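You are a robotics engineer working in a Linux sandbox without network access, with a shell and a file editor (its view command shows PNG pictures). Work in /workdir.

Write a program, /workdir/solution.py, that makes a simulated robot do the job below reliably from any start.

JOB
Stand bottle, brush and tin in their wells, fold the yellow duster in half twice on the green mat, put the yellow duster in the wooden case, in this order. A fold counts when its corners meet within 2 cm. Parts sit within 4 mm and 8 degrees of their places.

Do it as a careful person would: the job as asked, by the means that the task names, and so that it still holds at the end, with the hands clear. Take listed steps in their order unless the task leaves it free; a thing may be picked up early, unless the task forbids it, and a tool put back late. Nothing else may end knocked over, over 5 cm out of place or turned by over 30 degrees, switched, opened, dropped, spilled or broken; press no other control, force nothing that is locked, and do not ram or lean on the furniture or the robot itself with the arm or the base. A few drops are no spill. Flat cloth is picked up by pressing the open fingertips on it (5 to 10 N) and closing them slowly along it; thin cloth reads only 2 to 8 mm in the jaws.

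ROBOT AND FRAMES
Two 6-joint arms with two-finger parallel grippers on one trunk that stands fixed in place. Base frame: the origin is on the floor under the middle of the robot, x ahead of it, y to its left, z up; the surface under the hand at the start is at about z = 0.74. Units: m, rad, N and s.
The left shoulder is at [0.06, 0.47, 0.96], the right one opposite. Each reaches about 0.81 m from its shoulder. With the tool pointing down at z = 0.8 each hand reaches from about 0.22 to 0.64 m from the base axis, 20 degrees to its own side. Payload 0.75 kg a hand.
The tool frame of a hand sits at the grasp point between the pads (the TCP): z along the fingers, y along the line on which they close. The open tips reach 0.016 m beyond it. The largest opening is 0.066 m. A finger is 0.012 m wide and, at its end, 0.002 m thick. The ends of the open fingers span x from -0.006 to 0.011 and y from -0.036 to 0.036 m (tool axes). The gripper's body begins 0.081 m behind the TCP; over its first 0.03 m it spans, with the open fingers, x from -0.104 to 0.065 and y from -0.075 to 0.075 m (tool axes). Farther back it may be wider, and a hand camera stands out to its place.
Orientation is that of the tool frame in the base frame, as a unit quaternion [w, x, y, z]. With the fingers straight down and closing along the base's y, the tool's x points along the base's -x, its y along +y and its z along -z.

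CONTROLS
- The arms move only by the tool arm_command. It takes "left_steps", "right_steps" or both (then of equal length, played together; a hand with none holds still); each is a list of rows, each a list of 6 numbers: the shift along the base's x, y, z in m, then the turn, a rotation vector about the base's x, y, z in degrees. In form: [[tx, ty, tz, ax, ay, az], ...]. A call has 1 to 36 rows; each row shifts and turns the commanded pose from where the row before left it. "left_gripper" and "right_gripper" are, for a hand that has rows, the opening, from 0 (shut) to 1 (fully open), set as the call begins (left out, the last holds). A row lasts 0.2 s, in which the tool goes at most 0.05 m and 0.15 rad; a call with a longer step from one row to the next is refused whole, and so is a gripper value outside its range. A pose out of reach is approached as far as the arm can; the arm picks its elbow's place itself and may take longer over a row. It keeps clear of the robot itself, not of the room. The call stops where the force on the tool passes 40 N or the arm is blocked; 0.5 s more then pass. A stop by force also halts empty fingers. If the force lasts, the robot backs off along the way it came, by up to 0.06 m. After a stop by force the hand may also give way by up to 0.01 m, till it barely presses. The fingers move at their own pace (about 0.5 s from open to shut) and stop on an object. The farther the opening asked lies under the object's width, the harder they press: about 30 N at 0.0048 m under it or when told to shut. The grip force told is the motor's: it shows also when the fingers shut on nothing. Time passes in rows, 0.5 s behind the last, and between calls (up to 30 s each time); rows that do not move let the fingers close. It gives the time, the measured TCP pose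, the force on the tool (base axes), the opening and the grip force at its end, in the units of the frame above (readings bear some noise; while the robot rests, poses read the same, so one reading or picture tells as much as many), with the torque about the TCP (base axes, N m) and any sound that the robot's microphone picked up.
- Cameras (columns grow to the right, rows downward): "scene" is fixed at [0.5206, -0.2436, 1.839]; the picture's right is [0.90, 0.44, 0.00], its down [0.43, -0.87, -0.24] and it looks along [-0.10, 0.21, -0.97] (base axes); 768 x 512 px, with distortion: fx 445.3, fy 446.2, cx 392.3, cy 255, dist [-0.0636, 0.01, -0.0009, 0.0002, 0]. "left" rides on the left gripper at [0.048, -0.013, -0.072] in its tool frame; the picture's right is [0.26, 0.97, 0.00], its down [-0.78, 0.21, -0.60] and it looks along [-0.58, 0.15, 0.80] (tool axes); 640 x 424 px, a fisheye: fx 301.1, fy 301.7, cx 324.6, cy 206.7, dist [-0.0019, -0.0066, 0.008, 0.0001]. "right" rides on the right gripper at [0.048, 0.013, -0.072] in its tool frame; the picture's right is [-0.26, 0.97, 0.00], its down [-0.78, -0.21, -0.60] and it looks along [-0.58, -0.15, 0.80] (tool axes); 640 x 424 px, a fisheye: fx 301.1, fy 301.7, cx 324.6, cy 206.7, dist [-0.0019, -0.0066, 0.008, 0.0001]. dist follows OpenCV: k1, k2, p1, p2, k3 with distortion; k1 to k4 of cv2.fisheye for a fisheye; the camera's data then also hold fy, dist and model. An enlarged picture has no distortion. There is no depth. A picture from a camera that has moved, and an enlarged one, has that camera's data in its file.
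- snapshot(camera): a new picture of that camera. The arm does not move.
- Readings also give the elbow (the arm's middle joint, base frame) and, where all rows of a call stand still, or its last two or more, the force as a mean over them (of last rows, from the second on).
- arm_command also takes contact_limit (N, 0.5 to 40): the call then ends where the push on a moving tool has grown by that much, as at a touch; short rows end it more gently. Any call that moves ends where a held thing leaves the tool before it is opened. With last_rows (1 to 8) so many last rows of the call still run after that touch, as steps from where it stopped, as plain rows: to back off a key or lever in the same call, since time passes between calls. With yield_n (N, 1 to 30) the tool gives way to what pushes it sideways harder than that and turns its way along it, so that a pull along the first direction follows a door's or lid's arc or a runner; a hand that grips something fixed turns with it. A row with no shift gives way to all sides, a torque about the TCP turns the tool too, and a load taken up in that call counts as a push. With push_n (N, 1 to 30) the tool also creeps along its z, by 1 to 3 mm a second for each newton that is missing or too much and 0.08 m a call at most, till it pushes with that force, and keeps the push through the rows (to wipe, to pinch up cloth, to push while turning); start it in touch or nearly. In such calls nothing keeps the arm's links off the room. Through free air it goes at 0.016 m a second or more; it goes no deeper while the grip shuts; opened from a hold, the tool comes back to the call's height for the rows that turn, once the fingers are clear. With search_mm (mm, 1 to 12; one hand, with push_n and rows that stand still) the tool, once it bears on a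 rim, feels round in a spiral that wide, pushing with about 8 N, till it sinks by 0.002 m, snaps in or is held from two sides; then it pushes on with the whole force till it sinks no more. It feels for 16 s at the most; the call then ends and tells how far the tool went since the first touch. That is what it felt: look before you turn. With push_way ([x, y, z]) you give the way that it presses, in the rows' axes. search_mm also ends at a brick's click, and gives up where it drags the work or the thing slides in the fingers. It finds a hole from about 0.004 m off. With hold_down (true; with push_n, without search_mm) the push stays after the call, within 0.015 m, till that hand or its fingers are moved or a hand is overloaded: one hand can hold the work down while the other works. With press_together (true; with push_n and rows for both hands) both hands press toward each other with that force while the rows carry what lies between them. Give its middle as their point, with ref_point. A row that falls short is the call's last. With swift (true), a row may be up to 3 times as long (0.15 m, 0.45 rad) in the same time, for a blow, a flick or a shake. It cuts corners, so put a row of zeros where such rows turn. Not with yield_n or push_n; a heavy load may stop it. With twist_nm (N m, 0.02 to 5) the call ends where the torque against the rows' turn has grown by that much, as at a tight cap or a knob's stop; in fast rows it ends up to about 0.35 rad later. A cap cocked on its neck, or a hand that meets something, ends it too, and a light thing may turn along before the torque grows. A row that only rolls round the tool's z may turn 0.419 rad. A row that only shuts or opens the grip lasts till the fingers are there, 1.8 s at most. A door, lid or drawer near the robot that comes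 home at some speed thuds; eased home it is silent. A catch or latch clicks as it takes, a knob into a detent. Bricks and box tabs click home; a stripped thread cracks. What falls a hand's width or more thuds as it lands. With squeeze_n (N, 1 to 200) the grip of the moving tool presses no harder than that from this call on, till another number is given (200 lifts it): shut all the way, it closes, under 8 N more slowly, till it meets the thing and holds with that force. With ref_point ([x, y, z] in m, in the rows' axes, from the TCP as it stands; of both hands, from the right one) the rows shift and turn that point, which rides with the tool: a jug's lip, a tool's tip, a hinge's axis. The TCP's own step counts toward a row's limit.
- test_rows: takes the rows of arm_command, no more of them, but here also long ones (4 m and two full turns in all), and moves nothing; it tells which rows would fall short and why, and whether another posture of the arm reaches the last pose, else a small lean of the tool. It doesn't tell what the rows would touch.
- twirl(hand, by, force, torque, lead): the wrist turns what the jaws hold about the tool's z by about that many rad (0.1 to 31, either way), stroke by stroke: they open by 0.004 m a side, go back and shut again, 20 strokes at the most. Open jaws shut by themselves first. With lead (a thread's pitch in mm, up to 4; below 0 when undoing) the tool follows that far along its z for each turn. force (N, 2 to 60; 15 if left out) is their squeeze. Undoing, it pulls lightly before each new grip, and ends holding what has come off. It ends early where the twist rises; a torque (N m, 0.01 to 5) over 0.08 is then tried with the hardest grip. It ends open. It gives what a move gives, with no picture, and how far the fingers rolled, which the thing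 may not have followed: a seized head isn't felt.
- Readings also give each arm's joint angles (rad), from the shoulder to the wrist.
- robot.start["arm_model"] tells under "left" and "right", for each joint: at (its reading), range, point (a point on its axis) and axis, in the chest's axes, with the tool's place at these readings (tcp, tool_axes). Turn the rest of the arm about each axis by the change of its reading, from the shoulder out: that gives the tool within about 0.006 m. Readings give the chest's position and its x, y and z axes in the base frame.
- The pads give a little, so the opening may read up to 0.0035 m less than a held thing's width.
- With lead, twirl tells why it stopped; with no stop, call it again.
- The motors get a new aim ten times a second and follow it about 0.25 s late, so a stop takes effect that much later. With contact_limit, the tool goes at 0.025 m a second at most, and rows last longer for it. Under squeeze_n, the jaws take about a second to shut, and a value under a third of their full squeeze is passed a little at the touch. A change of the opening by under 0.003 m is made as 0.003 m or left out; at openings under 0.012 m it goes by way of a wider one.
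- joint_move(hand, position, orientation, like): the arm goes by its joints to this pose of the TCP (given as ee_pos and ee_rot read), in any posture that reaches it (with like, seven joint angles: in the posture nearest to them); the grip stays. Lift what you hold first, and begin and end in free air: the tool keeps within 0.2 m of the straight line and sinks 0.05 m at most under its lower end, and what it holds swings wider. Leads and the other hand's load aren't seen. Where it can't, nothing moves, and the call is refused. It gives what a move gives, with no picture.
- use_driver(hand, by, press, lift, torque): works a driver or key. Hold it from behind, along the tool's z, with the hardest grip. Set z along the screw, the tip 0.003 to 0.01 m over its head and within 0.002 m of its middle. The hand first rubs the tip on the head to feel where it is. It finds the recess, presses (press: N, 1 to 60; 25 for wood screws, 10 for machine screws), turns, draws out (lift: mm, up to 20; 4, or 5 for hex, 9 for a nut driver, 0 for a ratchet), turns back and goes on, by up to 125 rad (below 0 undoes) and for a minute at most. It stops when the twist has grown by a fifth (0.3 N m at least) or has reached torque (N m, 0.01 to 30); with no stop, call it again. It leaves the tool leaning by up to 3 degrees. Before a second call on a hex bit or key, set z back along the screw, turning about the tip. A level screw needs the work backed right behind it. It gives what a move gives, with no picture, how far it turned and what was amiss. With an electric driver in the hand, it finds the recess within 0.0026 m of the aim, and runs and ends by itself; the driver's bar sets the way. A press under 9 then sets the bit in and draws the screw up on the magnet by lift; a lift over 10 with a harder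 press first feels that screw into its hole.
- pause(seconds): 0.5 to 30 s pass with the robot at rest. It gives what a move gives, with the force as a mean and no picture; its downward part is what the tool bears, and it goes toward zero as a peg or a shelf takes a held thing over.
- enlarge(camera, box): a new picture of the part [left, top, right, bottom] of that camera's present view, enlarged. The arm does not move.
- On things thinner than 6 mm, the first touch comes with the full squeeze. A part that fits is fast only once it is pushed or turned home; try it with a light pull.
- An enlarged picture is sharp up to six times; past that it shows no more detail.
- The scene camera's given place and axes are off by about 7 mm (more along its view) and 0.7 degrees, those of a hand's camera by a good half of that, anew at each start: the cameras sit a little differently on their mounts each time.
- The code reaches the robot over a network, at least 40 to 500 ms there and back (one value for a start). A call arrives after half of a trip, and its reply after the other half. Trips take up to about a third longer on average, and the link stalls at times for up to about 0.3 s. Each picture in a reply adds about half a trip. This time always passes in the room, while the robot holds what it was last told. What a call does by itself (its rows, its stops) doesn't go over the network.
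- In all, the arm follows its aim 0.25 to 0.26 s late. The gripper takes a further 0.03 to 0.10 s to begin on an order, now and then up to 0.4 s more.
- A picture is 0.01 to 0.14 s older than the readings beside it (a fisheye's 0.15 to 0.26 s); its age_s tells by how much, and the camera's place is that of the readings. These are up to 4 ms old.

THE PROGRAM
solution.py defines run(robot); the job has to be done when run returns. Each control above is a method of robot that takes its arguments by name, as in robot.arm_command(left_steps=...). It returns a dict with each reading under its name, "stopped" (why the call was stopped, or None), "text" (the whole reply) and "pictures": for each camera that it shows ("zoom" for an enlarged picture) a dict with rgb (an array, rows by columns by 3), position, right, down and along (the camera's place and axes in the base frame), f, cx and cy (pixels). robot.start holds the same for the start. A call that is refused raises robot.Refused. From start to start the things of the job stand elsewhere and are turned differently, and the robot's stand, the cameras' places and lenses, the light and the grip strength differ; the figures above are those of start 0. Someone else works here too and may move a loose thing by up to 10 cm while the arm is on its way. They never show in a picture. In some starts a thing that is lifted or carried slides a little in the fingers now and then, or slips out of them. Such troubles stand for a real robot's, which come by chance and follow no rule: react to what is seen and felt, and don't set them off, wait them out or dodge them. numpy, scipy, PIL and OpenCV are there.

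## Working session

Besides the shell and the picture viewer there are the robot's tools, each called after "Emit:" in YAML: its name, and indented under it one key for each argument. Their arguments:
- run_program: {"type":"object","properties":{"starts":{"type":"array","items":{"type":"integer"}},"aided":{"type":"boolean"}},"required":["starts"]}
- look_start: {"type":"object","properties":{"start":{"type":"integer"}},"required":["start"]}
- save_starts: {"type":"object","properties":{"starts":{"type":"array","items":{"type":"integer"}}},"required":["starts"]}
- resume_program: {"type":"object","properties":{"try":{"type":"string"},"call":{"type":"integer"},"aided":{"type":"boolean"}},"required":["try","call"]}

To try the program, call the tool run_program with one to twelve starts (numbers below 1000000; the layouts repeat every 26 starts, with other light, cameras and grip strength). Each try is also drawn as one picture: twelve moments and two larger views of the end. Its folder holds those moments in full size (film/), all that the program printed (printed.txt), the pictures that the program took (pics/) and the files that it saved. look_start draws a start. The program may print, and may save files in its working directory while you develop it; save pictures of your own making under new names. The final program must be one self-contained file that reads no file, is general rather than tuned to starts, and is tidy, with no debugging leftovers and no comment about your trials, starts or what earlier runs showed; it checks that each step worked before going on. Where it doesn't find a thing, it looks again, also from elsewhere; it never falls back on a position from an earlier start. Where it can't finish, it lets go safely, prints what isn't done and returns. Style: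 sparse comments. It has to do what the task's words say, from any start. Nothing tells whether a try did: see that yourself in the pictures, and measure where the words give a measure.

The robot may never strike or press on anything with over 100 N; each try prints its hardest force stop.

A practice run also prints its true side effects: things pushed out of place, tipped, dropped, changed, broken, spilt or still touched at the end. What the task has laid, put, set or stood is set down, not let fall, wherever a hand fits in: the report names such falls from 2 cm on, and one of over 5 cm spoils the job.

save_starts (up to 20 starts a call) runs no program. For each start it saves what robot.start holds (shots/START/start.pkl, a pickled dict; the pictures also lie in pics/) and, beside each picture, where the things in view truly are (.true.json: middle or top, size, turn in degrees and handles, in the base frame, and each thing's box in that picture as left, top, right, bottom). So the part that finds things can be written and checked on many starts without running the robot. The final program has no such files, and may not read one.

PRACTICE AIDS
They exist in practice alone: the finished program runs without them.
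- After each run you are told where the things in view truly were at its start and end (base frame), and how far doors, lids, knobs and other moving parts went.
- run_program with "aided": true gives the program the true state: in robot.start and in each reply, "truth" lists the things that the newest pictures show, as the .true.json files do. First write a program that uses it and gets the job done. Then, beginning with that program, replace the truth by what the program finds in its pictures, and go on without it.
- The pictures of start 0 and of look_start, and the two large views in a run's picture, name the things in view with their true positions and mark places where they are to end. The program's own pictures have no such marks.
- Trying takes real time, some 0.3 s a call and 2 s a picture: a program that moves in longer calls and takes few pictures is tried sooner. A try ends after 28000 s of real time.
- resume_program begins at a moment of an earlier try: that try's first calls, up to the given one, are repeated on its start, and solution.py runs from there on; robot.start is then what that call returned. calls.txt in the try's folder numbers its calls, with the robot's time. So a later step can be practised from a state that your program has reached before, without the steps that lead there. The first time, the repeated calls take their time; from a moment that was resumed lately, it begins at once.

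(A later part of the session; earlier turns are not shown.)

```bash
cd /workdir; cat > q.py <<'E'
import glob,cv2,numpy as np
a=sorted(glob.glob('runs/152_start331/pics/*.png')); b=sorted(glob.glob('runs/152_start325/pics/*.png'))
fs=a[3:5]+a[-10:]+b[-12:]
ims=[]
for f in fs:
    im=cv2.resize(cv2.imread(f),(384,256)); cv2.putText(im,f[14:17]+f.split('/')[-1][:-4],(2,14),0,.5,(255,255,255)); ims.append(im)
cv2.imwrite('m.png',np.vstack([np.hstack(ims[i:i+4]) for i in range(0,24,4)]))
E
python3 q.py; sed -n '/^def find_case/,/^class Survey/p' solution.py; sed -n '/^class Survey/,/^# ----/p' solution.py; sed -n '/^class Outline/,/def box/p' solution.py
```

```text
def find_case(rig):
    for pic in rig.lookouts(rig.left):
        fits = [fit_shape(pic, case_shape, pose, level_spread(0.008, 0.08), pic.hidden) for pose in case_guesses(pic)]
        best = max(fits, key=lambda fit: fit.share * (fit.count > 40))
        if best.share > 0.4:
            return best.pose
    raise Trouble("the case is not in sight")


# ---------------------------------------------------------------- room for the hand

def lattice(low, high, gap):
    axes = [np.linspace(a, b, int((b - a) / gap) + 2) for a, b in zip(low, high)]
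    points = np.stack(np.meshgrid(*axes), -1).reshape(-1, 3)
    return points[((points == low) | (points == high)).any(1)]


HAND_BODY = np.vstack([lattice([-0.04, -0.075, -0.15], [0.04, 0.075, -0.081], 0.026),
                       lattice([-0.104, -0.028, -0.16], [-0.04, 0.028, -0.081], 0.026),
                       lattice([0.03, -0.025, -0.11], [0.065, 0.025, -0.065], 0.02)])
FINGER = np.array([[x, y, z] for z in np.r_[16:-20:-5, -28:-65:-12]
                   for x in np.linspace(np.interp(z, [-58, 16], [-17, -1.5]), np.interp(z, [-40, 16], [19, 8.5]), 3)
                   for y in (0, np.interp(z, [-40, 16], [22, 2]))]) / 1e3


def hand_points(width):
    finger = FINGER + [0, width / 2, 0]
    return np.vstack([HAND_BODY, finger, finger * [1, -1, 1]])


class Solid:
    """An upright prism with rounded sides, standing on the origin of its pose."""

    def __init__(self, pose, half, height, radius=0.0):
        self.pose, self.half, self.height, self.radius = pose, np.array(half), height, radius

    def distance(self, points):
        p = (points - self.pose.p) @ self.pose.R
        side = np.abs(p[..., :2]) - self.half
        side = norm(side.clip(0)) + side.max(-1).clip(None, 0) - self.radius
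        top = np.abs(p[..., 2] - self.height / 2) - self.height / 2
        return np.hypot(side.clip(0), top.clip(0)) + np.maximum(side, top).clip(None, 0)


FURNITURE = [Solid(Pose(), [0.18, 0.8], 0.86), Solid(Pose(), [2, 2], TABLE - 0.006)]


def case_solids(case):
    x, y = CASE_HALF - WALL / 2
    return [Solid(case @ Pose([k * x, 0, 0]), [WALL / 2, y], CASE_HIGH) for k in (-1, 1)] + \
           [Solid(case @ Pose([0, k * y, 0]), [x, WALL / 2], CASE_HIGH) for k in (-1, 1)]


def room(poses, points, solids):
    """The least gap between points that ride on the poses and the solids."""
    points = np.vstack([pose @ points for pose in poses])
    return min(solid.distance(points).min() for solid in solids + FURNITURE)


def rolled(pose, angle):
    return Pose(pose.p, rot(np.cross(UP, pose.R[:, 1]) * angle) @ pose.R)


# ---------------------------------------------------------------- the parts

YAWS = np.arange(24) * np.pi / 12
ON_SIDE, ON_END = rot([np.pi / 2, 0, 0]), rot_y(np.pi / 2)


def silhouette(pic, points):
    """Where a convex thing shows in the picture."""
    mask = np.zeros_like(pic.hidden)
    if ((points - pic.pose.p) @ pic.pose.R[:, 2]).max() > 0:
        cv2.fillConvexPoly(mask, cv2.convexHull(np.clip(pic.project(points), -3e3, 3e3).astype(np.int32)), 255)
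    return mask > 0


def cover(pic, points):
    pic.hidden[silhouette(pic, points)] = 255


def pad_misfit(pic, pose):
    """The share of the brush's picture where its dark red pad is missing, or shows though it should not."""
    pad, wood, around = (silhouette(pic, pose @ corners_of(UP * (low + high) / 2, np.r_[BRUSH_HALF + more, (high - low) / 2]))
                         for low, high, more in [(0, PAD, 0), (PAD, 0.038, 0), (-0.01, 0.048, 0.01)])
    if (pose.inv() @ pic.pose.p)[2] > PAD:
        pad &= ~wood
    red, warm, _ = tones(pic.rgb).transpose(2, 0, 1)
    return ((red - warm > 0.4) != pad)[around & (pic.hidden == 0)].sum() / max((pad | wood).sum(), 1)


def fallen(pose):
    return pose.lean > 0.6


class Part:
    """A thing that goes into a well. Its pose is that of its foot; a long one lies along its x."""

    def __init__(self, name, shapes, fallen_shape, half, radius, height, hold, mark):
        self.name, self.shapes, self.fallen_shape = name, shapes, fallen_shape
        self.half, self.radius, self.height, self.hold, self.mark = np.array(half), radius, height, hold, mark
        self.width, self.round, self.middle = 2 * (half[1] + radius), radius > 0, UP * min(hold, height / 2)
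        self.pose, self.seated = None, False
        self.well = Pose([WELL_X, WELL_Y[name], FLOOR], rot_z(np.pi / 2))
        rims = [ring(radius, z, 12) if self.round else rectangle(self.half, z, 0.015, 0) for z in (0, height / 2, height)]
        self.points = np.vstack([rim[0] for rim in rims])

    @property
    def solid(self):
        return Solid(self.pose, self.half, self.height, self.radius)

    def hull(self, pose):
        return pose @ (self.points + unit(self.points * [1, 1, 0]) * 0.002)

    def span(self, hand):
        return self.width if self.round else np.ptp(self.points @ hand.R[:, 1])

    def resting(self, R, spot):
        """Its pose with these axes and its middle over the spot."""
        return Pose(spot - R @ self.middle * [1, 1, 0] - UP * (self.points @ R.T)[:, 2].min(), R)

    def alike(self, pose):
        """The poses in which it looks the same as in this one."""
        return [pose @ Pose(R=rot_z(a)) for a in (YAWS if self.round else YAWS[::12])]

    def like(self, pose, other):
        """The pose, among those that look the same, that is turned most like the other."""
        turn = wrap((pose.inv() @ other).yaw)
        return pose @ Pose(R=rot_z(turn if self.round else turn - wrap(turn, np.pi)))

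    def grasps(self):
        """The hand's poses on it as it is now, in its own frame, each with its tilt."""
        if not fallen(self.pose):
            return [(tilt, Pose(UP * self.hold - axes @ [0.003, 0, 0.004], axes))
                    for tilt in np.radians([0, 8, 16, 24, 32, 40, -8, -16]) for axes in [tool_axes(0, tilt)]]
        level = [axis for axis in self.pose.R.T[1:2 if self.round else 3] if abs(axis[2]) < 0.7]
        return [(tilt / 3, self.pose.inv() @ Pose(self.pose @ self.middle - axes @ [0.003, 0, 0.008], axes))
                for axis in level for side in (-1, 1) for tilt in np.radians(np.arange(-50, 60, 10))
                for axes in [tool_axes(heading(axis) + side * np.pi / 2, tilt)]]

    def fit(self, pic, pose, spread):
        shapes = [self.fallen_shape] if fallen(pose) else self.shapes
        fits = [fit_shape(pic, shape, pose, spread, pic.hidden) for shape in shapes]
        return next((fit for fit in fits if fit.share > 0.6), max(fits, key=lambda fit: fit.share))

    def spot(self, pic, near, shift, turn, doubt=0.006):
        """The fit of its shape near a pose, and the pose found, resting in the same way."""
        fit = self.fit(pic, near, np.hstack([np.diag(level_spread(shift, turn)), sway(pic, near, 0.003, doubt)]))
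        R = near.R if self.round and not fallen(near) else rot_z(heading(fit.pose.R @ near.R[0])) @ near.R
        return fit, Pose(fit.pose @ (UP * self.hold) - R @ UP * self.hold, R)

    def guesses(self, pic, low, high):
        """Places where a patch of the part's size and colour stands out on all sides."""
        cue, z, inner, outer = self.mark
        view = TopView(pic, low, high, TABLE + z, 0.002)
        feature = cue(*sample(tones(cv2.GaussianBlur(pic.rgb, (0, 0), 1)), view.pixels).transpose(2, 0, 1))
        clear = view.seen & (sample(pic.hidden, view.pixels) == 0)
        x, y = np.mgrid[-28:29, -28:29] * view.cell
        found = []
        for yaw in [0.0] if self.round else np.arange(12) * np.pi / 12:
            u, v = x * np.cos(yaw) + y * np.sin(yaw), y * np.cos(yaw) - x * np.sin(yaw)
            out = np.hypot(u, v) - self.radius if self.round else np.maximum(np.abs(u) - self.half[0], np.abs(v) - self.half[1])
            sector = np.round(np.arctan2(v / self.width, u / (self.half[0] + self.radius) / 2) * 4 / np.pi) % 8
            inside, around = ((out > a) & (out < b) for a, b in (inner, outer))
            zones = [inside] + [around & (sector == k) for k in range(8)]
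            inside, *around = [cv2.filter2D(feature, -1, np.float32(zone / zone.sum())) for zone in zones]
            steps = np.sort(inside - around, 0)
            score = (0.3 * steps[0] + 0.4 * steps[1] + 0.3 * steps[2]) * clear
            peaks = np.argwhere((score == cv2.dilate(score, np.ones((21, 21)))) & (score > 0.07))
            found += [(score[i, j], Pose(at_height(view.point(j, i), TABLE), rot_z(yaw))) for i, j in peaks]
        best = []
        for score, pose in sorted(found, key=lambda f: -f[0]):
            if len(best) < 3 and all(norm(pose.p - other.p) > 0.02 for other in best):
                best.append(pose)
        return best

    def find(self, pic, low, high, closer, floor, upset):
        """Where it is in that area, or None. closer takes a picture of a place, and floor tells the height there."""
        found = []
        for guess in self.guesses(pic, low, high):
            view = closer(guess.p)
            tries = [(Pose(at_height(guess.p, floor(guess.p)), guess.R), 0.003, 0.1)]
            if upset:
                spot = pic.on_plane(pic.project(guess.p + UP * self.mark[1]), TABLE + self.width)
                tries += [(self.resting(rot_z(yaw) @ R, at_height(spot, floor(spot))), 0.012, 0.2) for yaw in YAWS[::2]
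                          for R in ([ON_END] if self.round else [ON_SIDE, ON_SIDE @ ON_SIDE, ON_END])]
            for i, (near, shift, turn) in enumerate(tries):
                fit, pose = self.spot(view, near, shift, turn, 0.003)
                if fit.share > 0.4 and fit.count > 14:
                    score = fit.share - 1 / np.sqrt(fit.count) + 0.05 * (i == 0)
                    score -= 1.5 * pad_misfit(view, fit.pose) if upset and not self.round else 0
                    found.append((score, Pose(at_height(pose.p, near.p[2]), pose.R)))
            if found and (not upset or max(score for score, _ in found) > 0.6):
                break
        score, pose = max(found, key=lambda option: option[0], default=(0, None))
        return pose if not upset or score > 0.45 else None


def all_parts():
    blue = lambda red, warm, light: 3 * np.clip(-0.1 - red - warm, 0, 0.7)
    pale = lambda red, warm, light: 3 * np.minimum(red, 0.1) + 2 * warm + 1.2 * light
    lid = lambda red, warm, light: red - 1.5 * warm + 1.2 * light
    return [Part("bottle", [bottle_shape], fallen_bottle_shape, [0, 0], BOTTLE_R, 0.084, 0.04,
                 (blue, 0.06, (-0.008, 0.001), (0.01, 0.02))),
            Part("brush", [brush_shape], fallen_brush_shape, BRUSH_HALF, 0, 0.038, 0.029,
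                 (pale, 0.038, (-0.012, -0.002), (0.002, 0.014))),
            Part("tin", [tin_shape, glaring_tin_shape], fallen_tin_shape, [0, 0], TIN_R, 0.034, 0.027,
                 (lid, 0.034, (-0.01, -0.002), (0.003, 0.01)))]


# ---------------------------------------------------------------- the duster

EIGHTH = np.pi / 4


def clear_of_table(pose, gap=0.012):
    return pose + UP * max(0.0, TABLE + gap - (pose @ HAND_BODY)[:, 2].min())


def opened(mask, size):
    return cv2.morphologyEx(mask.astype(np.uint8), cv2.MORPH_OPEN, np.ones((size, size))) > 0


def grown(mask, size):
    return cv2.dilate(mask.astype(np.uint8), cv2.getStructuringElement(cv2.MORPH_ELLIPSE, (size, size))) > 0


def largest(mask):
    labels = cv2.connectedComponents(mask.astype(np.uint8))[1]
    return mask & (labels == np.bincount(labels.ravel(), labels.ravel() > 0).argmax())


def astride(arm, point, yaw, tilt):
    """The pose nearest to that heading and tilt with both open fingertips on the mat around the point, or None."""
    options = [(abs(more) + 4 * abs(turn), turn, tilt + more) for turn in np.linspace(-0.3, 0.3, 7)
               for more in np.arange(-0.6, 0.8, 0.04) if tilt + more < 0.8]
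    for _, turn, tilt in sorted(options):
        pose = on_tips(point, tool_axes(yaw + turn, tilt), FULL_OPEN)
        if slack(inverse(arm.side, pose)) > 0.09 and room([pose], HAND_BODY, []) > 0.008:
            return pose
    return None


class Outline:
    """The duster's outline around a point, and which parts of it are truly its edge."""

    def __init__(self, pic, middle, half, on_mat=True):
        view = TopView(pic, middle - half, middle + half, TABLE + 0.002, 0.001)
        red, warm, light = sample(tones(cv2.GaussianBlur(pic.rgb, (0, 0), 1)), view.pixels).transpose(2, 0, 1)
        open_view = view.seen & (sample(pic.hidden, view.pixels) == 0)
        green = open_view & (red < 0.05) & (warm > -0.05) & (light > 3.7)
        green &= red < max(-0.08, np.percentile(np.append(red[green], 0), 10) + 0.04)
        if green.sum() < 200:
            raise Trouble("the mat is not in sight")
        red, warm, light = (t - np.median(t[green]) for t in (red, warm, light))
        lit = view.seen & (light + (2 * red + warm) / 3 > np.where(open_view, -0.6, 0.1))
        not_mat = lit & (red > 0.06) & (red + warm + 0.6 * light.clip(0) > 0.3)
        yellow = opened(not_mat & (warm > 1.2 * red - 0.2), 3)
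        cloth = opened(yellow | (not_mat & (light > 0.3) & grown(yellow, 13)), 3)
        cloth |= ~grown(~grown(cloth, 15), 15) & (red > 0.06)
        labels = cv2.connectedComponents(cloth.astype(np.uint8))[1]
        worth = np.bincount(labels.ravel(), (warm.clip(0.05, 0.5) * cloth).ravel())
        if worth.max() < 20:
            raise Trouble("the duster is not in sight")
        self.view, self.mask = view, (labels == worth.argmax()).astype(np.uint8)
        self.area = self.mask.sum() * view.cell ** 2
        rim = max(cv2.findContours(self.mask, cv2.RETR_EXTERNAL, cv2.CHAIN_APPROX_NONE)[0], key=len)[:, 0]
        mat = view.seen & (red < 0.1) & (np.abs(warm) < 0.25) & (light > np.where(open_view, -1.0, -0.5))
        other = opened(~mat & ~cloth & (on_mat | ~open_view), 3) | ~view.seen
        other[[0, -1]] = other[:, [0, -1]] = True
        self.sure = ~grown(other, 7)[rim[:, 1], rim[:, 0]]
        self.points = np.c_[view.low + rim[:, ::-1] * view.cell, np.full(len(rim), TABLE)]

    def box(self, yaw):
        """The heading nearest to yaw of the outline's sides, and its corners from the near left, anticlockwise."""
        yaw += wrap(np.radians(cv2.minAreaRect(self.points[:, :2].astype(np.float32))[2]) - yaw, np.pi / 2)
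        return yaw, np.array([self.points[(self.points @ flat(yaw + k * EIGHTH)).argmax()] for k in (3, -3, -1, 1)])

    def corner(self, near, out, reach=0.035, tucked=False):
        """The corner that points out. Where its tip is tucked under, the place of that tip."""
        offsets, across = self.points - near, np.cross(UP, out)
        ahead = np.where(norm(offsets) < reach, offsets @ out, -1)
        i = ahead.argmax()
        if not self.sure[i] or norm(offsets[i]) > reach - 0.003:
            return None
        sides = (self.points[(ahead > ahead[i] - 0.005) & (norm(offsets - offsets[i]) < 0.04)] - self.points[i]) @ across
        self.blunt = np.ptp(sides) / 2 - 0.005
< truncated lines 289-1113 >
...and norm(miss.p[:2]) < 0.012:
                part.seated = miss.p[2] < 0.008 and miss.lean < 0.17
                part.pose = Pose(self.case @ part.well.p + miss.p @ seat.R.T, seat.R)
                return self.set_case(self.case)

    def recover(self, part):
        """Find a part that has slipped."""
        arm = self.arm
        arm.grip(part.width + 0.008, 2)
        well = self.case @ part.well.p
        over_well = norm((arm.tip - well)[:2]) < 0.03
        arm.q = arm.joints
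        arm.follow([Pose(at_height(arm.aim.p, max(arm.aim.p[2], well[2] + part.height + 0.045)), arm.aim.R)], 0.012, free=False)
        arm.grip(FULL_OPEN, 4)
        if over_well:
            self.check_well(part, self.case, 0.007)
        else:
            self.rise()
            part.pose = None

    def choose(self, part, parking):
        """The next move of a part, and whether it ends in the well."""
        direct = None if parking or fallen(part.pose) else self.plan(part, part.alike(self.case @ part.well))
        if direct and direct.ease > 0:
            return direct, True
        spot, plans = self.free_spot(part, parking or self.case), []
        for R in [np.eye(3), ON_END, ON_END.T, part.pose.R] if fallen(part.pose) else [np.eye(3)]:
            plans.append(self.plan(part, [part.resting(rot_z(yaw) @ R, spot) for yaw in YAWS]))
            if plans[-1].ease > 0:
                break
        plan = max(plans, key=lambda plan: plan.ease)
        if direct and (direct.ease > plan.ease - 0.2 or norm(spot - part.pose.p) < 0.02):
            return direct, True
        return plan, False

    def handle(self, part, parking=None):
        """Stand the part in its well, or, where the case is to be parked, out of its way."""
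        misses = 0
        for _ in range(14):
            if part.seated or parking and part not in self.in_the_way(parking):
                return
            plan, to_well = self.choose(part, parking)
            hand = self.take(part, plan)
            misses = misses + 1 if hand is None else 0
            try:
                if hand is None:
                    part.pose = None
                else:
                    (self.insert if to_well else self.put_down)(part, plan.goal, hand)
            except Slipped:
                self.recover(part)
            if part.pose is None:
                self.see_case()
                self.locate([part], True, plan.place.p if misses and misses % 2 == 0 else None)
        raise Trouble(f"the {part.name} could not be set in place")

    def swept(self, goal, points):
        return np.min([Solid(self.case.toward(goal, t), CASE_HALF, 1).distance(points) for t in np.linspace(0, 1, 12)], 0)

    def in_the_way(self, goal):
        gaps = [(part, *(self.swept(g, part.pose @ part.points).min() for g in (goal, self.case)))
                for part in self.parts if not part.seated]
        return [part for part, gap, now in gaps if gap < min(0.03, now - 0.004) or now < 0 or fallen(part.pose)]

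    def working_place(self):
        """A place for the case with all wells in easy reach and few parts in the way."""
        places = [Pose([x, y, TABLE]) for x in np.arange(0.36, self.case.p[0] + 0.02, 0.02)
                  for y in np.arange(self.case.p[1], 0.4, 0.02)]
        return min(places, key=lambda place: len(self.in_the_way(place)) + 2 * norm(place.p - self.case.p)
                   + 30 * max(0, norm((place @ self.parts[-1].well.p - SHOULDER[self.arm.side])[:2]) - 0.595))

    def free_spot(self, part, goal):
        spots = np.array([[x, y, TABLE] for x in np.arange(0.3, 0.56, 0.02) for y in np.arange(0.15, 0.6, 0.02)])
        gap = np.min([self.swept(goal, spots)] + [p.solid.distance(spots) for p in self.parts if p is not part], 0)
        strain = (np.abs(norm((spots - SHOULDER[self.arm.side])[:, :2]) - 0.41) - 0.11).clip(0)
        return spots[(norm(spots - part.pose.p) + 10 * (0.085 - gap).clip(0) + 2 * strain).argmin()]

    def slide(self, goal):
        """Slide the case along the table by its wall."""
        rig, arm = self.rig, self.arm
        way, opening, options = unit(goal.p - self.case.p), 0.02 if self.cloth else 0.03, []
        loose = [p.solid for p in self.parts if not p.seated]
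        inside = [p.solid for p in self.parts if p.seated]
        soft = [Solid(self.case @ self.cloth.pose, self.cloth.half, self.cloth.height)] if self.cloth else []
        for point, along, _ in zip(*rectangle(CASE_HALF - WALL / 2, 0.014, 0.015, 0.025)):
            for facing_way in (along, -along) if point[0] < INSERT_X - 0.02 else ():
                poses = [arm.reach(place @ point, tool_axes(place.yaw + heading(facing_way)))
                         for place in (self.case.toward(goal, t) for t in np.linspace(0, 1, 6))]
                ease = min(self.ease(poses, opening, loose), self.ease(poses[:1], opening, inside),
                           0.8 + 0.2 * self.ease(poses[:1], opening, soft))
                lever = abs(np.cross(self.case.R @ point, way)[2])
                lean = max(np.arccos(-pose.R[2, 2]) for pose in poses)
                options.append((min(ease, 1) - 6 * lever - 2 * lean - 0.05 * abs(inverse(arm.side, poses[0])[5]), poses))
        poses = max(options, key=lambda option: option[0])[1]
        rig.travel({arm: Pose(at_height(poses[0].p, HIGH), poses[0].R)}, grips={arm: FULL_OPEN})
        arm.follow([poses[0] + UP * 0.06], rest=1)
        pic = arm.look()
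        fit = self.fit_case(pic, self.case, sway(pic, self.case, 0.005, 0.012))
        if fit.share < 0.4:
            self.rise()
            return self.see_case()
        shift = fit.pose @ (self.case.inv() @ poses[0].p) - poses[0].p
        poses = [pose + shift * [1, 1, 0] for pose in poses]
        arm.follow([poses[0] + UP * 0.03, poses[0]], 0.015, grips={arm: opening}, rest=1)
        arm.grip(0, 4)
        if 0.002 < arm.width < 0.011:
            arm.follow(poses[1:], 0.012, free=False, rest=1)
            for _ in range(2):
                rig.nudge({arm: (poses[-1].p - arm.pose.p) * [1, 1, 0]})
        before, after = (Pose(pose.p * [1, 1, 0], rot_z(heading(pose.R[:, 1]))) for pose in (poses[0], arm.pose))
        arm.grip(0.02, 3)
        rig.lift([arm], 0.04)
        self.rise()
        self.see_case(after @ before.inv() @ self.case)

    def bring(self, goal, within, tries=3):
        """Slide the case to the goal, first clearing its way."""
        for _ in range(tries):
            gap = self.case.gap(goal)
            if norm(gap[:3]) + 0.12 * abs(gap[5]) < within:
                return
            for part in self.in_the_way(goal):
                self.handle(part, goal)
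            self.slide(goal)
        if norm(self.case.p - goal.p) > 0.042:
            raise Trouble("the case could not be slid along")


# ---------------------------------------------------------------- the job

PARKING = Pose([0.4, 0.52, TABLE])


def job(rig, todo):
    """Does the steps, and strikes each from the list when it is done."""
    bench = Bench(rig, Survey(rig, find_case(rig)).run())
    bench.see_case()
    home = bench.case
    bench.locate(bench.parts)
    bench.bring(bench.working_place(), 0.02)
    for part in bench.parts:
        bench.handle(part)
        todo.pop(0)

    bench.bring(PARKING, 0.02)
    duster = Duster(rig)
    edge, inward = duster.fold()
    todo.pop(0)
    duster.stow(edge, inward, bench.case)
    cloth = duster_in(bench.case, bench.look_into(bench.case))
    if cloth is not None:
        middle, size, degrees = cv2.minAreaRect(np.float32(cloth[:, :2]))
        bench.cloth = Solid(Pose([*middle, 0], rot_z(np.radians(degrees))), np.array(size) / 2 - 0.003, 0.02)

    bench.bring(home, 0.015)
    todo.pop()
    rig.park()
    if duster_in(bench.case, rig.look(bench.case @ corners_of([0, 0, 0.015], [0.2, 0.17, 0.015]))) is None:
        raise Trouble("the duster is not seen inside the case")
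    todo.pop()
    if duster.spread > 0.022:
        todo.append("make the folded duster's corners meet within 2 cm")
        raise Trouble("the duster's layers would not slide together")


def run(robot):
    rig = Rig(robot)
    todo = [f"stand the {part.name} in its well" for part in all_parts()]
    todo += ["fold the duster twice", "put the duster in the case", "bring the case back to its place"]
    try:
        job(rig, todo)
    except (Trouble, robot.Refused) as trouble:
        rig.let_go()
        rig.park()
        print(f"Stopped: {trouble}. Not done: {'; '.join(todo)}.")
class Survey:
    """Joint offsets, camera mounts and the case's place, adjusted together to all sights of the case."""

    SPREAD = np.r_[([0.015, 0.008, 0.008, 0.04, 0.02, 0.03] + [0.003] * 3 + [0.005] * 3) * 2,
                   [0.005] * 3, [0.008] * 3, 0.05, 0.05, 0.2]

    def __init__(self, rig, case):
        self.rig, self.first, self.case = rig, case, case
        self.sights, self.u = [], np.zeros(len(self.SPREAD))

    def add(self, pic, fit, arm=None, fingers=False):
        axes = np.kron(np.eye(2), pic.pose.R)
        doubt = np.linalg.inv(axes.T @ fit.info @ axes + np.eye(6)) + np.diag([0.0005] * 3 + [0.001] * 3) ** 2
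        weights = np.linalg.cholesky(np.linalg.inv(doubt)).T
        self.sights.append((arm, arm and pic.q, fingers, pic.pose.inv() @ fit.pose, weights))

    def unpack(self, u):
        x = u * self.SPREAD
        return ({arm: x[12 * i:12 * i + 12] for i, arm in enumerate(self.rig.arms)},
                self.rig.overview.told.nudged(x[24:30]), self.first.nudged(np.r_[x[30:32], 0, 0, 0, x[32]]))

    def misfit(self, u):
        errors, overview, case = self.unpack(u)
        out = [u]
        for arm, q, fingers, seen, weights in self.sights:
            camera = arm.mount.nudged(errors[arm][6:]) if arm else overview
            if arm and not fingers:
                camera = forward(arm.side, q + errors[arm][:6]) @ camera
            out.append(weights @ seen.gap(camera.inv() @ (Pose() if fingers else case)))
        return np.concatenate(out)

    def solve(self):
        self.u = least_squares(self.misfit, self.u, loss="soft_l1", f_scale=2.5, max_nfev=12).x
        errors, self.rig.overview.pose, self.case = self.unpack(self.u)
        for arm, x in errors.items():
            arm.q = arm.q + x[:6] - arm.offsets
            arm.offsets, arm.mount_error = x[:6], x[6:]

    def views(self, arm, count=5):
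        """Reachable poses, as unlike as can be, from which the hand sees the case."""
        rng = np.random.default_rng(0)
        options = []
        for _ in range(700):
            axes = tool_axes(rng.uniform(-1.7, 1.7), rng.uniform(-0.15, 0.5)) @ rot_z(rng.uniform(-0.3, 0.3))
            sight = axes @ arm.mount.R @ unit(np.array([0, -0.33, 1]))
            eye = self.case @ [0.02, 0, 0] + rng.uniform(-0.04, 0.04, 3) * [1, 1, 0]
            eye = eye + sight * rng.uniform(0.21, 0.3) / min(sight[2], -0.1)
            pose = Pose(eye - axes @ arm.mount.p, axes)
            q = inverse(arm.side, pose)
            if slack(q) > 0.1 and pose.p[2] > TABLE + 0.14 and pose.p[0] > 0.27 and sight[2] < -0.55:
                options.append(q)
        options, chosen = np.array(options), []
        while len(options) and len(chosen) < count:
            others = np.array(chosen or [options.mean(0)])
            chosen.append(options[norm(options[:, None] - others).min(1).argmax()])
        return [forward(arm.side, q) for q in sorted(chosen, key=lambda q: q[5])]

    def sight(self, arm, pose):
        self.rig.travel({arm: pose}, rest=1)
        pic = arm.look()
        fit = fit_shape(pic, finger_shape, pic.tool, sway(pic, pic.tool, 0.003, 0.004))
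        if fit.share > 0.8:
            self.add(pic, fit, arm, fingers=True)
        fit = fit_shape(pic, case_shape, self.case, sway(pic, self.case, 0.008, 0.045), pic.hidden)
        if fit.share > 0.55 and fit.count > 150:
            self.add(pic, fit, arm)
            return True
        return False

    def run(self):
        pic = self.rig.look(self.case @ corners_of([0, 0, 0.015], [0.15, 0.12, 0.015]))
        fit = fit_shape(pic, case_shape, self.case, sway(pic, self.case, 0.005, 0.008))
        if fit.share > 0.4:
            self.add(pic, fit)
        for arm in self.rig.arms[::-1]:
            seen = 0
            for count in (5, 8):
                seen += sum(self.sight(arm, pose) for pose in self.views(arm, count))
                self.solve()
                if seen >= 3:
                    break
            self.rig.park(arm)
        return self.case


def find_case(rig):
    for pic in rig.lookouts(rig.left):
        fits = [fit_shape(pic, case_shape, pose, level_spread(0.008, 0.08), pic.hidden) for pose in case_guesses(pic)]
        best = max(fits, key=lambda fit: fit.share * (fit.count > 40))
        if best.share > 0.4:
            return best.pose
    raise Trouble("the case is not in sight")


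# ---------------------------------------------------------------- room for the hand
class Outline:
    """The duster's outline around a point, and which parts of it are truly its edge."""

    def __init__(self, pic, middle, half, on_mat=True):
        view = TopView(pic, middle - half, middle + half, TABLE + 0.002, 0.001)
        red, warm, light = sample(tones(cv2.GaussianBlur(pic.rgb, (0, 0), 1)), view.pixels).transpose(2, 0, 1)
        open_view = view.seen & (sample(pic.hidden, view.pixels) == 0)
        green = open_view & (red < 0.05) & (warm > -0.05) & (light > 3.7)
        green &= red < max(-0.08, np.percentile(np.append(red[green], 0), 10) + 0.04)
        if green.sum() < 200:
            raise Trouble("the mat is not in sight")
        red, warm, light = (t - np.median(t[green]) for t in (red, warm, light))
        lit = view.seen & (light + (2 * red + warm) / 3 > np.where(open_view, -0.6, 0.1))
        not_mat = lit & (red > 0.06) & (red + warm + 0.6 * light.clip(0) > 0.3)
        yellow = opened(not_mat & (warm > 1.2 * red - 0.2), 3)
        cloth = opened(yellow | (not_mat & (light > 0.3) & grown(yellow, 13)), 3)
        cloth |= ~grown(~grown(cloth, 15), 15) & (red > 0.06)
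        labels = cv2.connectedComponents(cloth.astype(np.uint8))[1]
        worth = np.bincount(labels.ravel(), (warm.clip(0.05, 0.5) * cloth).ravel())
        if worth.max() < 20:
            raise Trouble("the duster is not in sight")
        self.view, self.mask = view, (labels == worth.argmax()).astype(np.uint8)
        self.area = self.mask.sum() * view.cell ** 2
        rim = max(cv2.findContours(self.mask, cv2.RETR_EXTERNAL, cv2.CHAIN_APPROX_NONE)[0], key=len)[:, 0]
        mat = view.seen & (red < 0.1) & (np.abs(warm) < 0.25) & (light > np.where(open_view, -1.0, -0.5))
        other = opened(~mat & ~cloth & (on_mat | ~open_view), 3) | ~view.seen
        other[[0, -1]] = other[:, [0, -1]] = True
        self.sure = ~grown(other, 7)[rim[:, 1], rim[:, 0]]
        self.points = np.c_[view.low + rim[:, ::-1] * view.cell, np.full(len(rim), TABLE)]

    def box(self, yaw):
```

View /workdir/m.png

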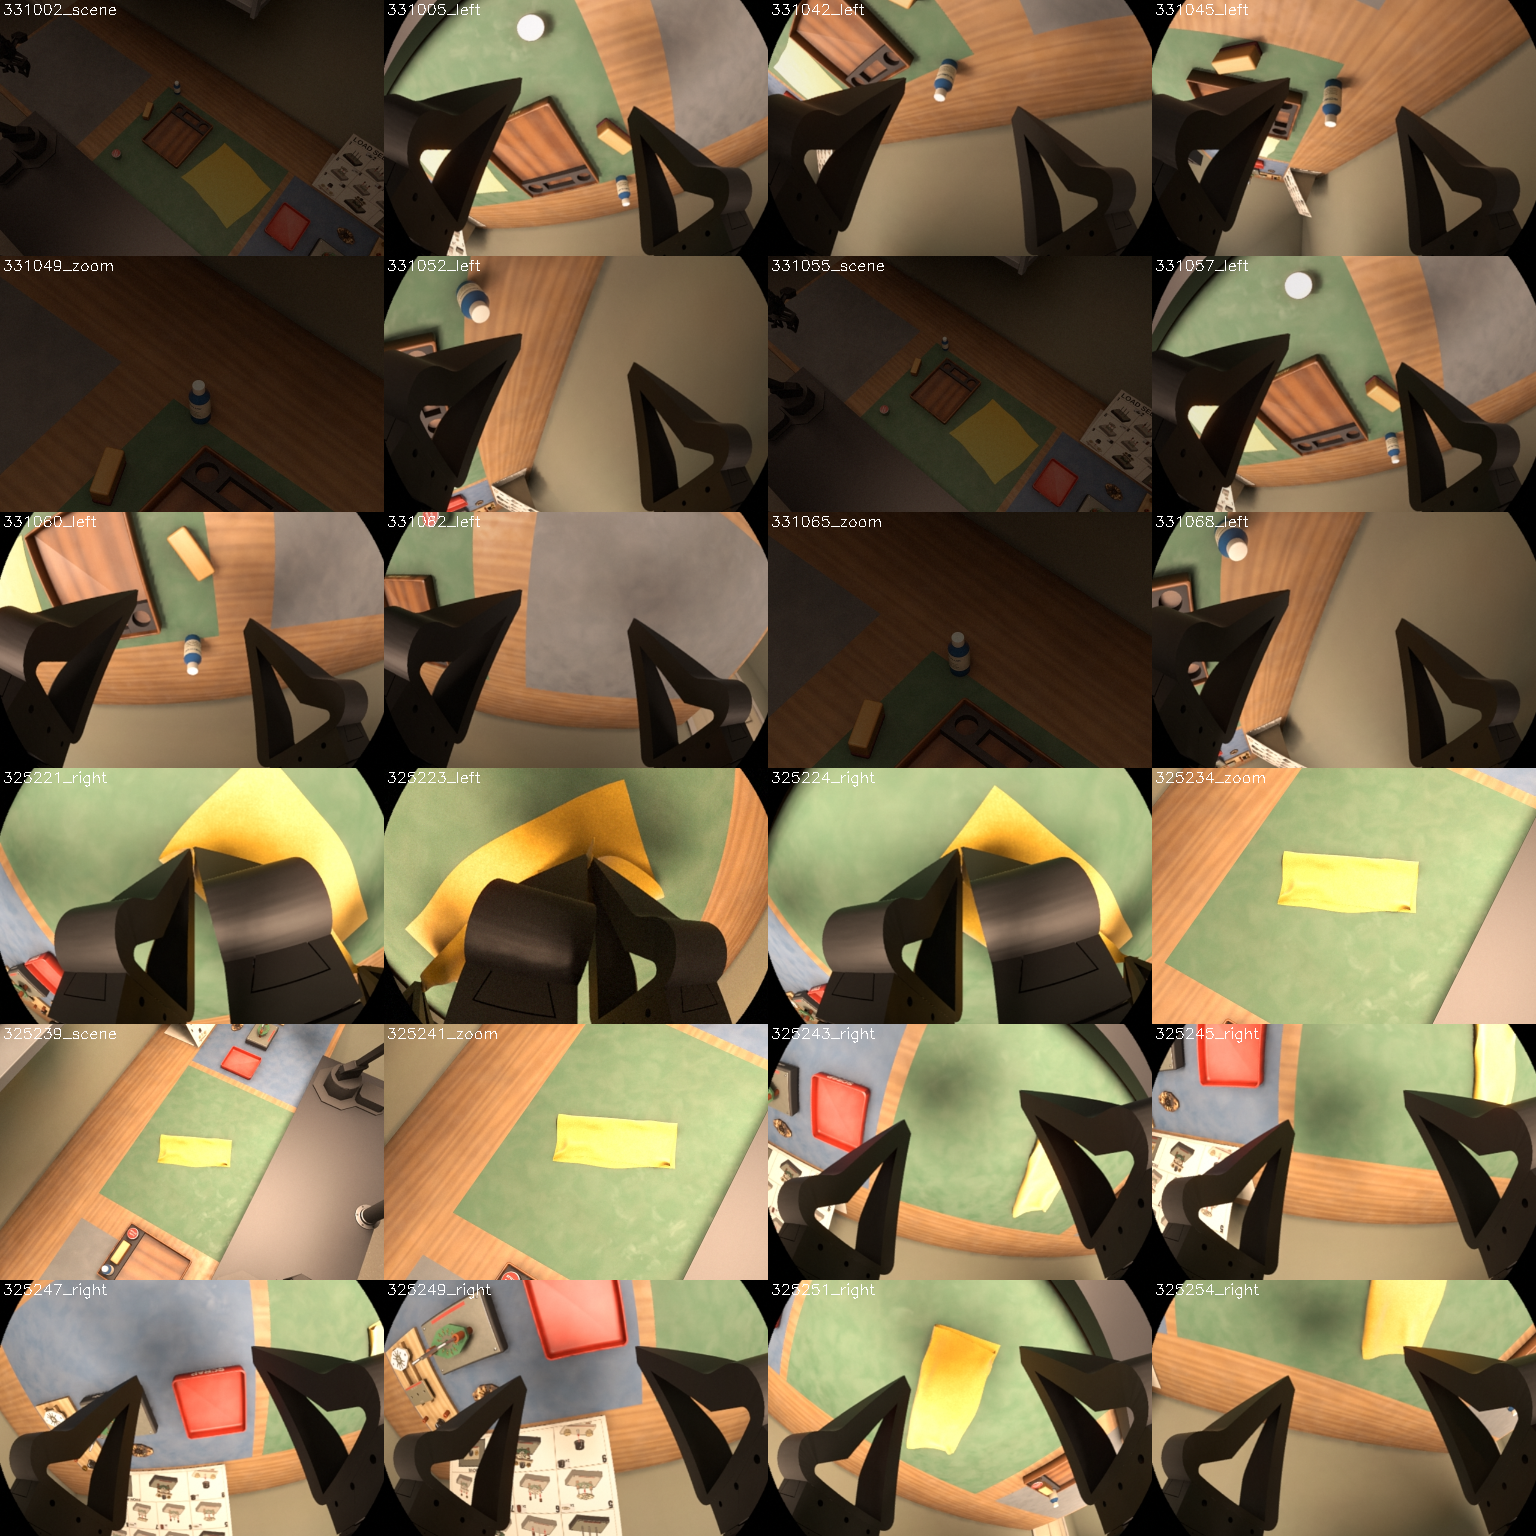

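```bash
cd /workdir && cmp solution.py final_152.py && echo same && grep -n "def find_case" -A48 solution.py | head -90 && grep -n "class Outline" -A50 solution.py | head -80 && grep -n "def folded" -A32 solution.py && grep -n "def look" -A16 solution.py | head -60; grep -n "class Picture" -A22 solution.py
```

```text
same
928:def find_case(rig):
929-    for pic in rig.lookouts(rig.left):
930-        fits = [fit_shape(pic, case_shape, pose, level_spread(0.008, 0.08), pic.hidden) for pose in case_guesses(pic)]
931-        best = max(fits, key=lambda fit: fit.share * (fit.count > 40))
932-        if best.share > 0.4:
933-            return best.pose
934-    raise Trouble("the case is not in sight")
935-
936-
937-# ---------------------------------------------------------------- room for the hand
938-
939-def lattice(low, high, gap):
940-    axes = [np.linspace(a, b, int((b - a) / gap) + 2) for a, b in zip(low, high)]
941-    points = np.stack(np.meshgrid(*axes), -1).reshape(-1, 3)
942-    return points[((points == low) | (points == high)).any(1)]
943-
944-
945-HAND_BODY = np.vstack([lattice([-0.04, -0.075, -0.15], [0.04, 0.075, -0.081], 0.026),
946-                       lattice([-0.104, -0.028, -0.16], [-0.04, 0.028, -0.081], 0.026),
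947-                       lattice([0.03, -0.025, -0.11], [0.065, 0.025, -0.065], 0.02)])
948-FINGER = np.array([[x, y, z] for z in np.r_[16:-20:-5, -28:-65:-12]
949-                   for x in np.linspace(np.interp(z, [-58, 16], [-17, -1.5]), np.interp(z, [-40, 16], [19, 8.5]), 3)
950-                   for y in (0, np.interp(z, [-40, 16], [22, 2]))]) / 1e3
951-
952-
953-def hand_points(width):
954-    finger = FINGER + [0, width / 2, 0]
955-    return np.vstack([HAND_BODY, finger, finger * [1, -1, 1]])
956-
957-
958-class Solid:
959-    """An upright prism with rounded sides, standing on the origin of its pose."""
960-
961-    def __init__(self, pose, half, height, radius=0.0):
962-        self.pose, self.half, self.height, self.radius = pose, np.array(half), height, radius
963-
964-    def distance(self, points):
965-        p = (points - self.pose.p) @ self.pose.R
966-        side = np.abs(p[..., :2]) - self.half
967-        side = norm(side.clip(0)) + side.max(-1).clip(None, 0) - self.radius
968-        top = np.abs(p[..., 2] - self.height / 2) - self.height / 2
969-        return np.hypot(side.clip(0), top.clip(0)) + np.maximum(side, top).clip(None, 0)
970-
971-
972-FURNITURE = [Solid(Pose(), [0.18, 0.8], 0.86), Solid(Pose(), [2, 2], TABLE - 0.006)]
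973-
974-
975-def case_solids(case):
976-    x, y = CASE_HALF - WALL / 2
1171:class Outline:
1172-    """The duster's outline around a point, and which parts of it are truly its edge."""
1173-
1174-    def __init__(self, pic, middle, half, on_mat=True):
1175-        view = TopView(pic, middle - half, middle + half, TABLE + 0.002, 0.001)
1176-        red, warm, light = sample(tones(cv2.GaussianBlur(pic.rgb, (0, 0), 1)), view.pixels).transpose(2, 0, 1)
1177-        open_view = view.seen & (sample(pic.hidden, view.pixels) == 0)
1178-        green = open_view & (red < 0.05) & (warm > -0.05) & (light > 3.7)
1179-        green &= red < max(-0.08, np.percentile(np.append(red[green], 0), 10) + 0.04)
1180-        if green.sum() < 200:
1181-            raise Trouble("the mat is not in sight")
1182-        red, warm, light = (t - np.median(t[green]) for t in (red, warm, light))
1183-        lit = view.seen & (light + (2 * red + warm) / 3 > np.where(open_view, -0.6, 0.1))
1184-        not_mat = lit & (red > 0.06) & (red + warm + 0.6 * light.clip(0) > 0.3)
1185-        yellow = opened(not_mat & (warm > 1.2 * red - 0.2), 3)
1186-        cloth = opened(yellow | (not_mat & (light > 0.3) & grown(yellow, 13)), 3)
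1187-        cloth |= ~grown(~grown(cloth, 15), 15) & (red > 0.06)
1188-        labels = cv2.connectedComponents(cloth.astype(np.uint8))[1]
1189-        worth = np.bincount(labels.ravel(), (warm.clip(0.05, 0.5) * cloth).ravel())
1190-        if worth.max() < 20:
1191-            raise Trouble("the duster is not in sight")
1192-        self.view, self.mask = view, (labels == worth.argmax()).astype(np.uint8)
1193-        self.area = self.mask.sum() * view.cell ** 2
1194-        rim = max(cv2.findContours(self.mask, cv2.RETR_EXTERNAL, cv2.CHAIN_APPROX_NONE)[0], key=len)[:, 0]
1195-        mat = view.seen & (red < 0.1) & (np.abs(warm) < 0.25) & (light > np.where(open_view, -1.0, -0.5))
1196-        other = opened(~mat & ~cloth & (on_mat | ~open_view), 3) | ~view.seen
1197-        other[[0, -1]] = other[:, [0, -1]] = True
1198-        self.sure = ~grown(other, 7)[rim[:, 1], rim[:, 0]]
1199-        self.points = np.c_[view.low + rim[:, ::-1] * view.cell, np.full(len(rim), TABLE)]
1200-
1201-    def box(self, yaw):
1202-        """The heading nearest to yaw of the outline's sides, and its corners from the near left, anticlockwise."""
1203-        yaw += wrap(np.radians(cv2.minAreaRect(self.points[:, :2].astype(np.float32))[2]) - yaw, np.pi / 2)
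1204-        return yaw, np.array([self.points[(self.points @ flat(yaw + k * EIGHTH)).argmax()] for k in (3, -3, -1, 1)])
1205-
1206-    def corner(self, near, out, reach=0.035, tucked=False):
1207-        """The corner that points out. Where its tip is tucked under, the place of that tip."""
1208-        offsets, across = self.points - near, np.cross(UP, out)
1209-        ahead = np.where(norm(offsets) < reach, offsets @ out, -1)
1210-        i = ahead.argmax()
1211-        if not self.sure[i] or norm(offsets[i]) > reach - 0.003:
1212-            return None
1213-        sides = (self.points[(ahead > ahead[i] - 0.005) & (norm(offsets - offsets[i]) < 0.04)] - self.points[i]) @ across
1214-        self.blunt = np.ptp(sides) / 2 - 0.005
1215-        if self.blunt < 0.005 or not tucked:
1216-            return self.points[i] + out * 0.001
1217-        return self.points[i] + across * (sides.min() + sides.max()) / 2 - out * self.blunt * 0.7
1218-
1219-    def square(self, near, ways, span=(0.015, 0.1), reach=0.03):
1220-        """Where two edges meet that run from about near along the two ways, and how far they are turned."""
1221-        points = self.points[self.sure]
1574:    def folded(self, middle, yaw, size):
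1575-        """The outline, its heading and its corners, where the duster has about the size that the fold should leave."""
1576-        outline = self.overview(middle, max(size) / 2 + 0.07)
1577-        yaw, corners = outline.box(yaw)
1578-        seen = np.ptp(outline.points @ rot_z(yaw), axis=0)[:2]
1579-        if np.abs(seen - size).max() > 0.055:
1580-            raise Trouble("a fold of the duster did not hold")
1581-        return outline, yaw, corners
1582-
1583-    def fold(self):
1584-        """Fold the duster twice. Returns the middle of the last fold's edge, and the way from there across the duster."""
1585-        rig = self.rig
1586-        for attempts_left in range(4, -1, -1):
1587-            yaw, corners = self.find()
1588-            short = norm((corners[0] - SHOULDER[rig.left.side])[:2]) - 0.65
1589-            if short > 0.012 and attempts_left:
1590-                self.drag(corners[0], unit(corners[0] - corners[2]), short + 0.01)
1591-                continue
1592-            size = np.ptp(corners @ rot_z(yaw), axis=0)[:2] / [2, 1]
1593-            try:
1594-                _, yaw, corners = self.folded(*self.first_fold(corners, yaw), size)
1595-                break
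1596-            except Trouble as trouble:
1597-                if not attempts_left:
1598-                    raise trouble
1599-                rig.let_go()
1600-        outline, yaw, corners = self.folded(*self.second_fold(corners[1], corners[0]), size[::-1] / [2, 1])
1601-        edge = (corners[0] + corners[1]) / 2
1602-        return edge - flat(yaw) * (outline.edge(edge, -flat(yaw), 0.02) or 0), flat(yaw)
1603-
1604-    def clamp(self, point, inward, width=0.0, lean=0.17):
1605-        """The left hand's pose across an edge, with its inner fingertip at the point."""
1606-        R = rot(np.cross(inward, UP) * lean)
320:    def look(self):
321-        pic = Picture(self.rig.robot.snapshot(camera=self.side)["pictures"][self.side])
322-        pic.q = inverse(self.side, pic.told @ self.mount.inv())
323-        pic.tool = forward(self.side, pic.q + self.offsets)
324-        pic.pose = pic.tool @ self.camera
325-        pic.hidden = finger_mask(pic, self.width)
326-        return pic
327-
328-
329-class Rig:
330-    def __init__(self, robot):
331-        self.robot, self.state = robot, robot.start
332-        self.left, self.right = self.arms = Arm(self, "left"), Arm(self, "right")
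333-        self.overview = Picture(robot.start["pictures"]["scene"])
334-
335-    def send(self, rows, grips=None, **options):
336-        """Run rows of [shift, turn]; returns why they were stopped, or None."""
--
444:    def look(self, points=None):
445-        """A picture from the scene camera, enlarged on the points if there are any."""
446-        if points is None:
447-            pic = Picture(self.robot.snapshot(camera="scene")["pictures"]["scene"])
448-        else:
449-            pic = Picture(self.robot.enlarge(camera="scene", box=self.overview.box(points, 3))["pictures"]["zoom"])
450-        pic.pose = self.overview.pose
451-        return pic
452-
453:    def lookouts(self, arm, near=None):
454-        """Pictures of the table: from above, then with a hand's camera from several places. With near, from there first."""
455-        places = [np.array([x, y * arm.sign, TABLE]) for y in (0.25, 0.45, 0.05) for x in (0.32, 0.52)]
456-        for place in [near] * (near is not None) + [None] + places:
457-            if place is None:
458-                self.park()
459-                yield self.look()
460-            else:
461-                axes = tool_axes(heading(place - SHOULDER[arm.side]))
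462-                self.travel({arm: arm.reach(at_height(place, TABLE + 0.2), axes)}, grips={arm: FULL_OPEN}, rest=1)
463-                yield arm.look()
464-
465-
466-# ---------------------------------------------------------------- fitting shapes to pictures
467-
468-def tones(rgb):
469-    """Log red/green, log green/blue and log brightness."""
--
1760:    def look_into(self, case):
1761-        self.rig.travel({self.arm: self.arm.reach(case @ [0.02, 0, 0.19], tool_axes(case.yaw, -0.2))},
1762-                        grips={self.arm: FULL_OPEN}, rest=1)
1763-        return self.arm.look()
1764-
1765-    def see_case(self, guess=None):
1766-        """Find the case again: from above, or with the hand's camera."""
1767-        rig, guess = self.rig, guess or self.case
1768-        for attempt in range(4):
1769-            if attempt % 2:
1770-                pic = self.look_into(guess)
1771-            else:
1772-                guess = find_case(rig) if attempt else guess
1773-                rig.park()
1774-                pic = rig.look(guess @ corners_of([0, 0, 0.015], [0.17, 0.145, 0.015]))
125:class Picture:
126-    def __init__(self, data):
127-        self.rgb = np.asarray(data["rgb"])
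128-        u, _, v = np.linalg.svd(np.array([data["right"], data["down"], data["along"]], float).T)
129-        self.told = self.pose = Pose(data["position"], u @ v)
130-        self.focal = np.array([data["f"], data.get("fy", data["f"])], float)
131-        self.middle = np.array([data["cx"], data["cy"]], float)
132-        self.model = data.get("model")
133-        self.dist = np.array(data.get("dist", np.zeros(5)), float)
134-        self.size = np.array(self.rgb.shape[1::-1])
135-        self.hidden, self.tool = np.zeros(self.rgb.shape[:2], np.uint8), None
136-
137-    def project(self, points, pose=None):
138-        pose = pose or self.pose
139-        c = (np.asarray(points, float) - pose.p) @ pose.R
140-        xy, z = c[..., :2], c[..., 2:]
141-        if self.model == "fisheye":
142-            r = norm(xy)[..., None] + 1e-12
143-            t = np.arctan2(r, z)
144-            xy = xy / r * t * (1 + np.polyval(np.r_[self.dist[3::-1], 0], t * t))
145-        else:
146-            xy = xy / np.maximum(z, 1e-3)
147-            if self.dist.any():
```

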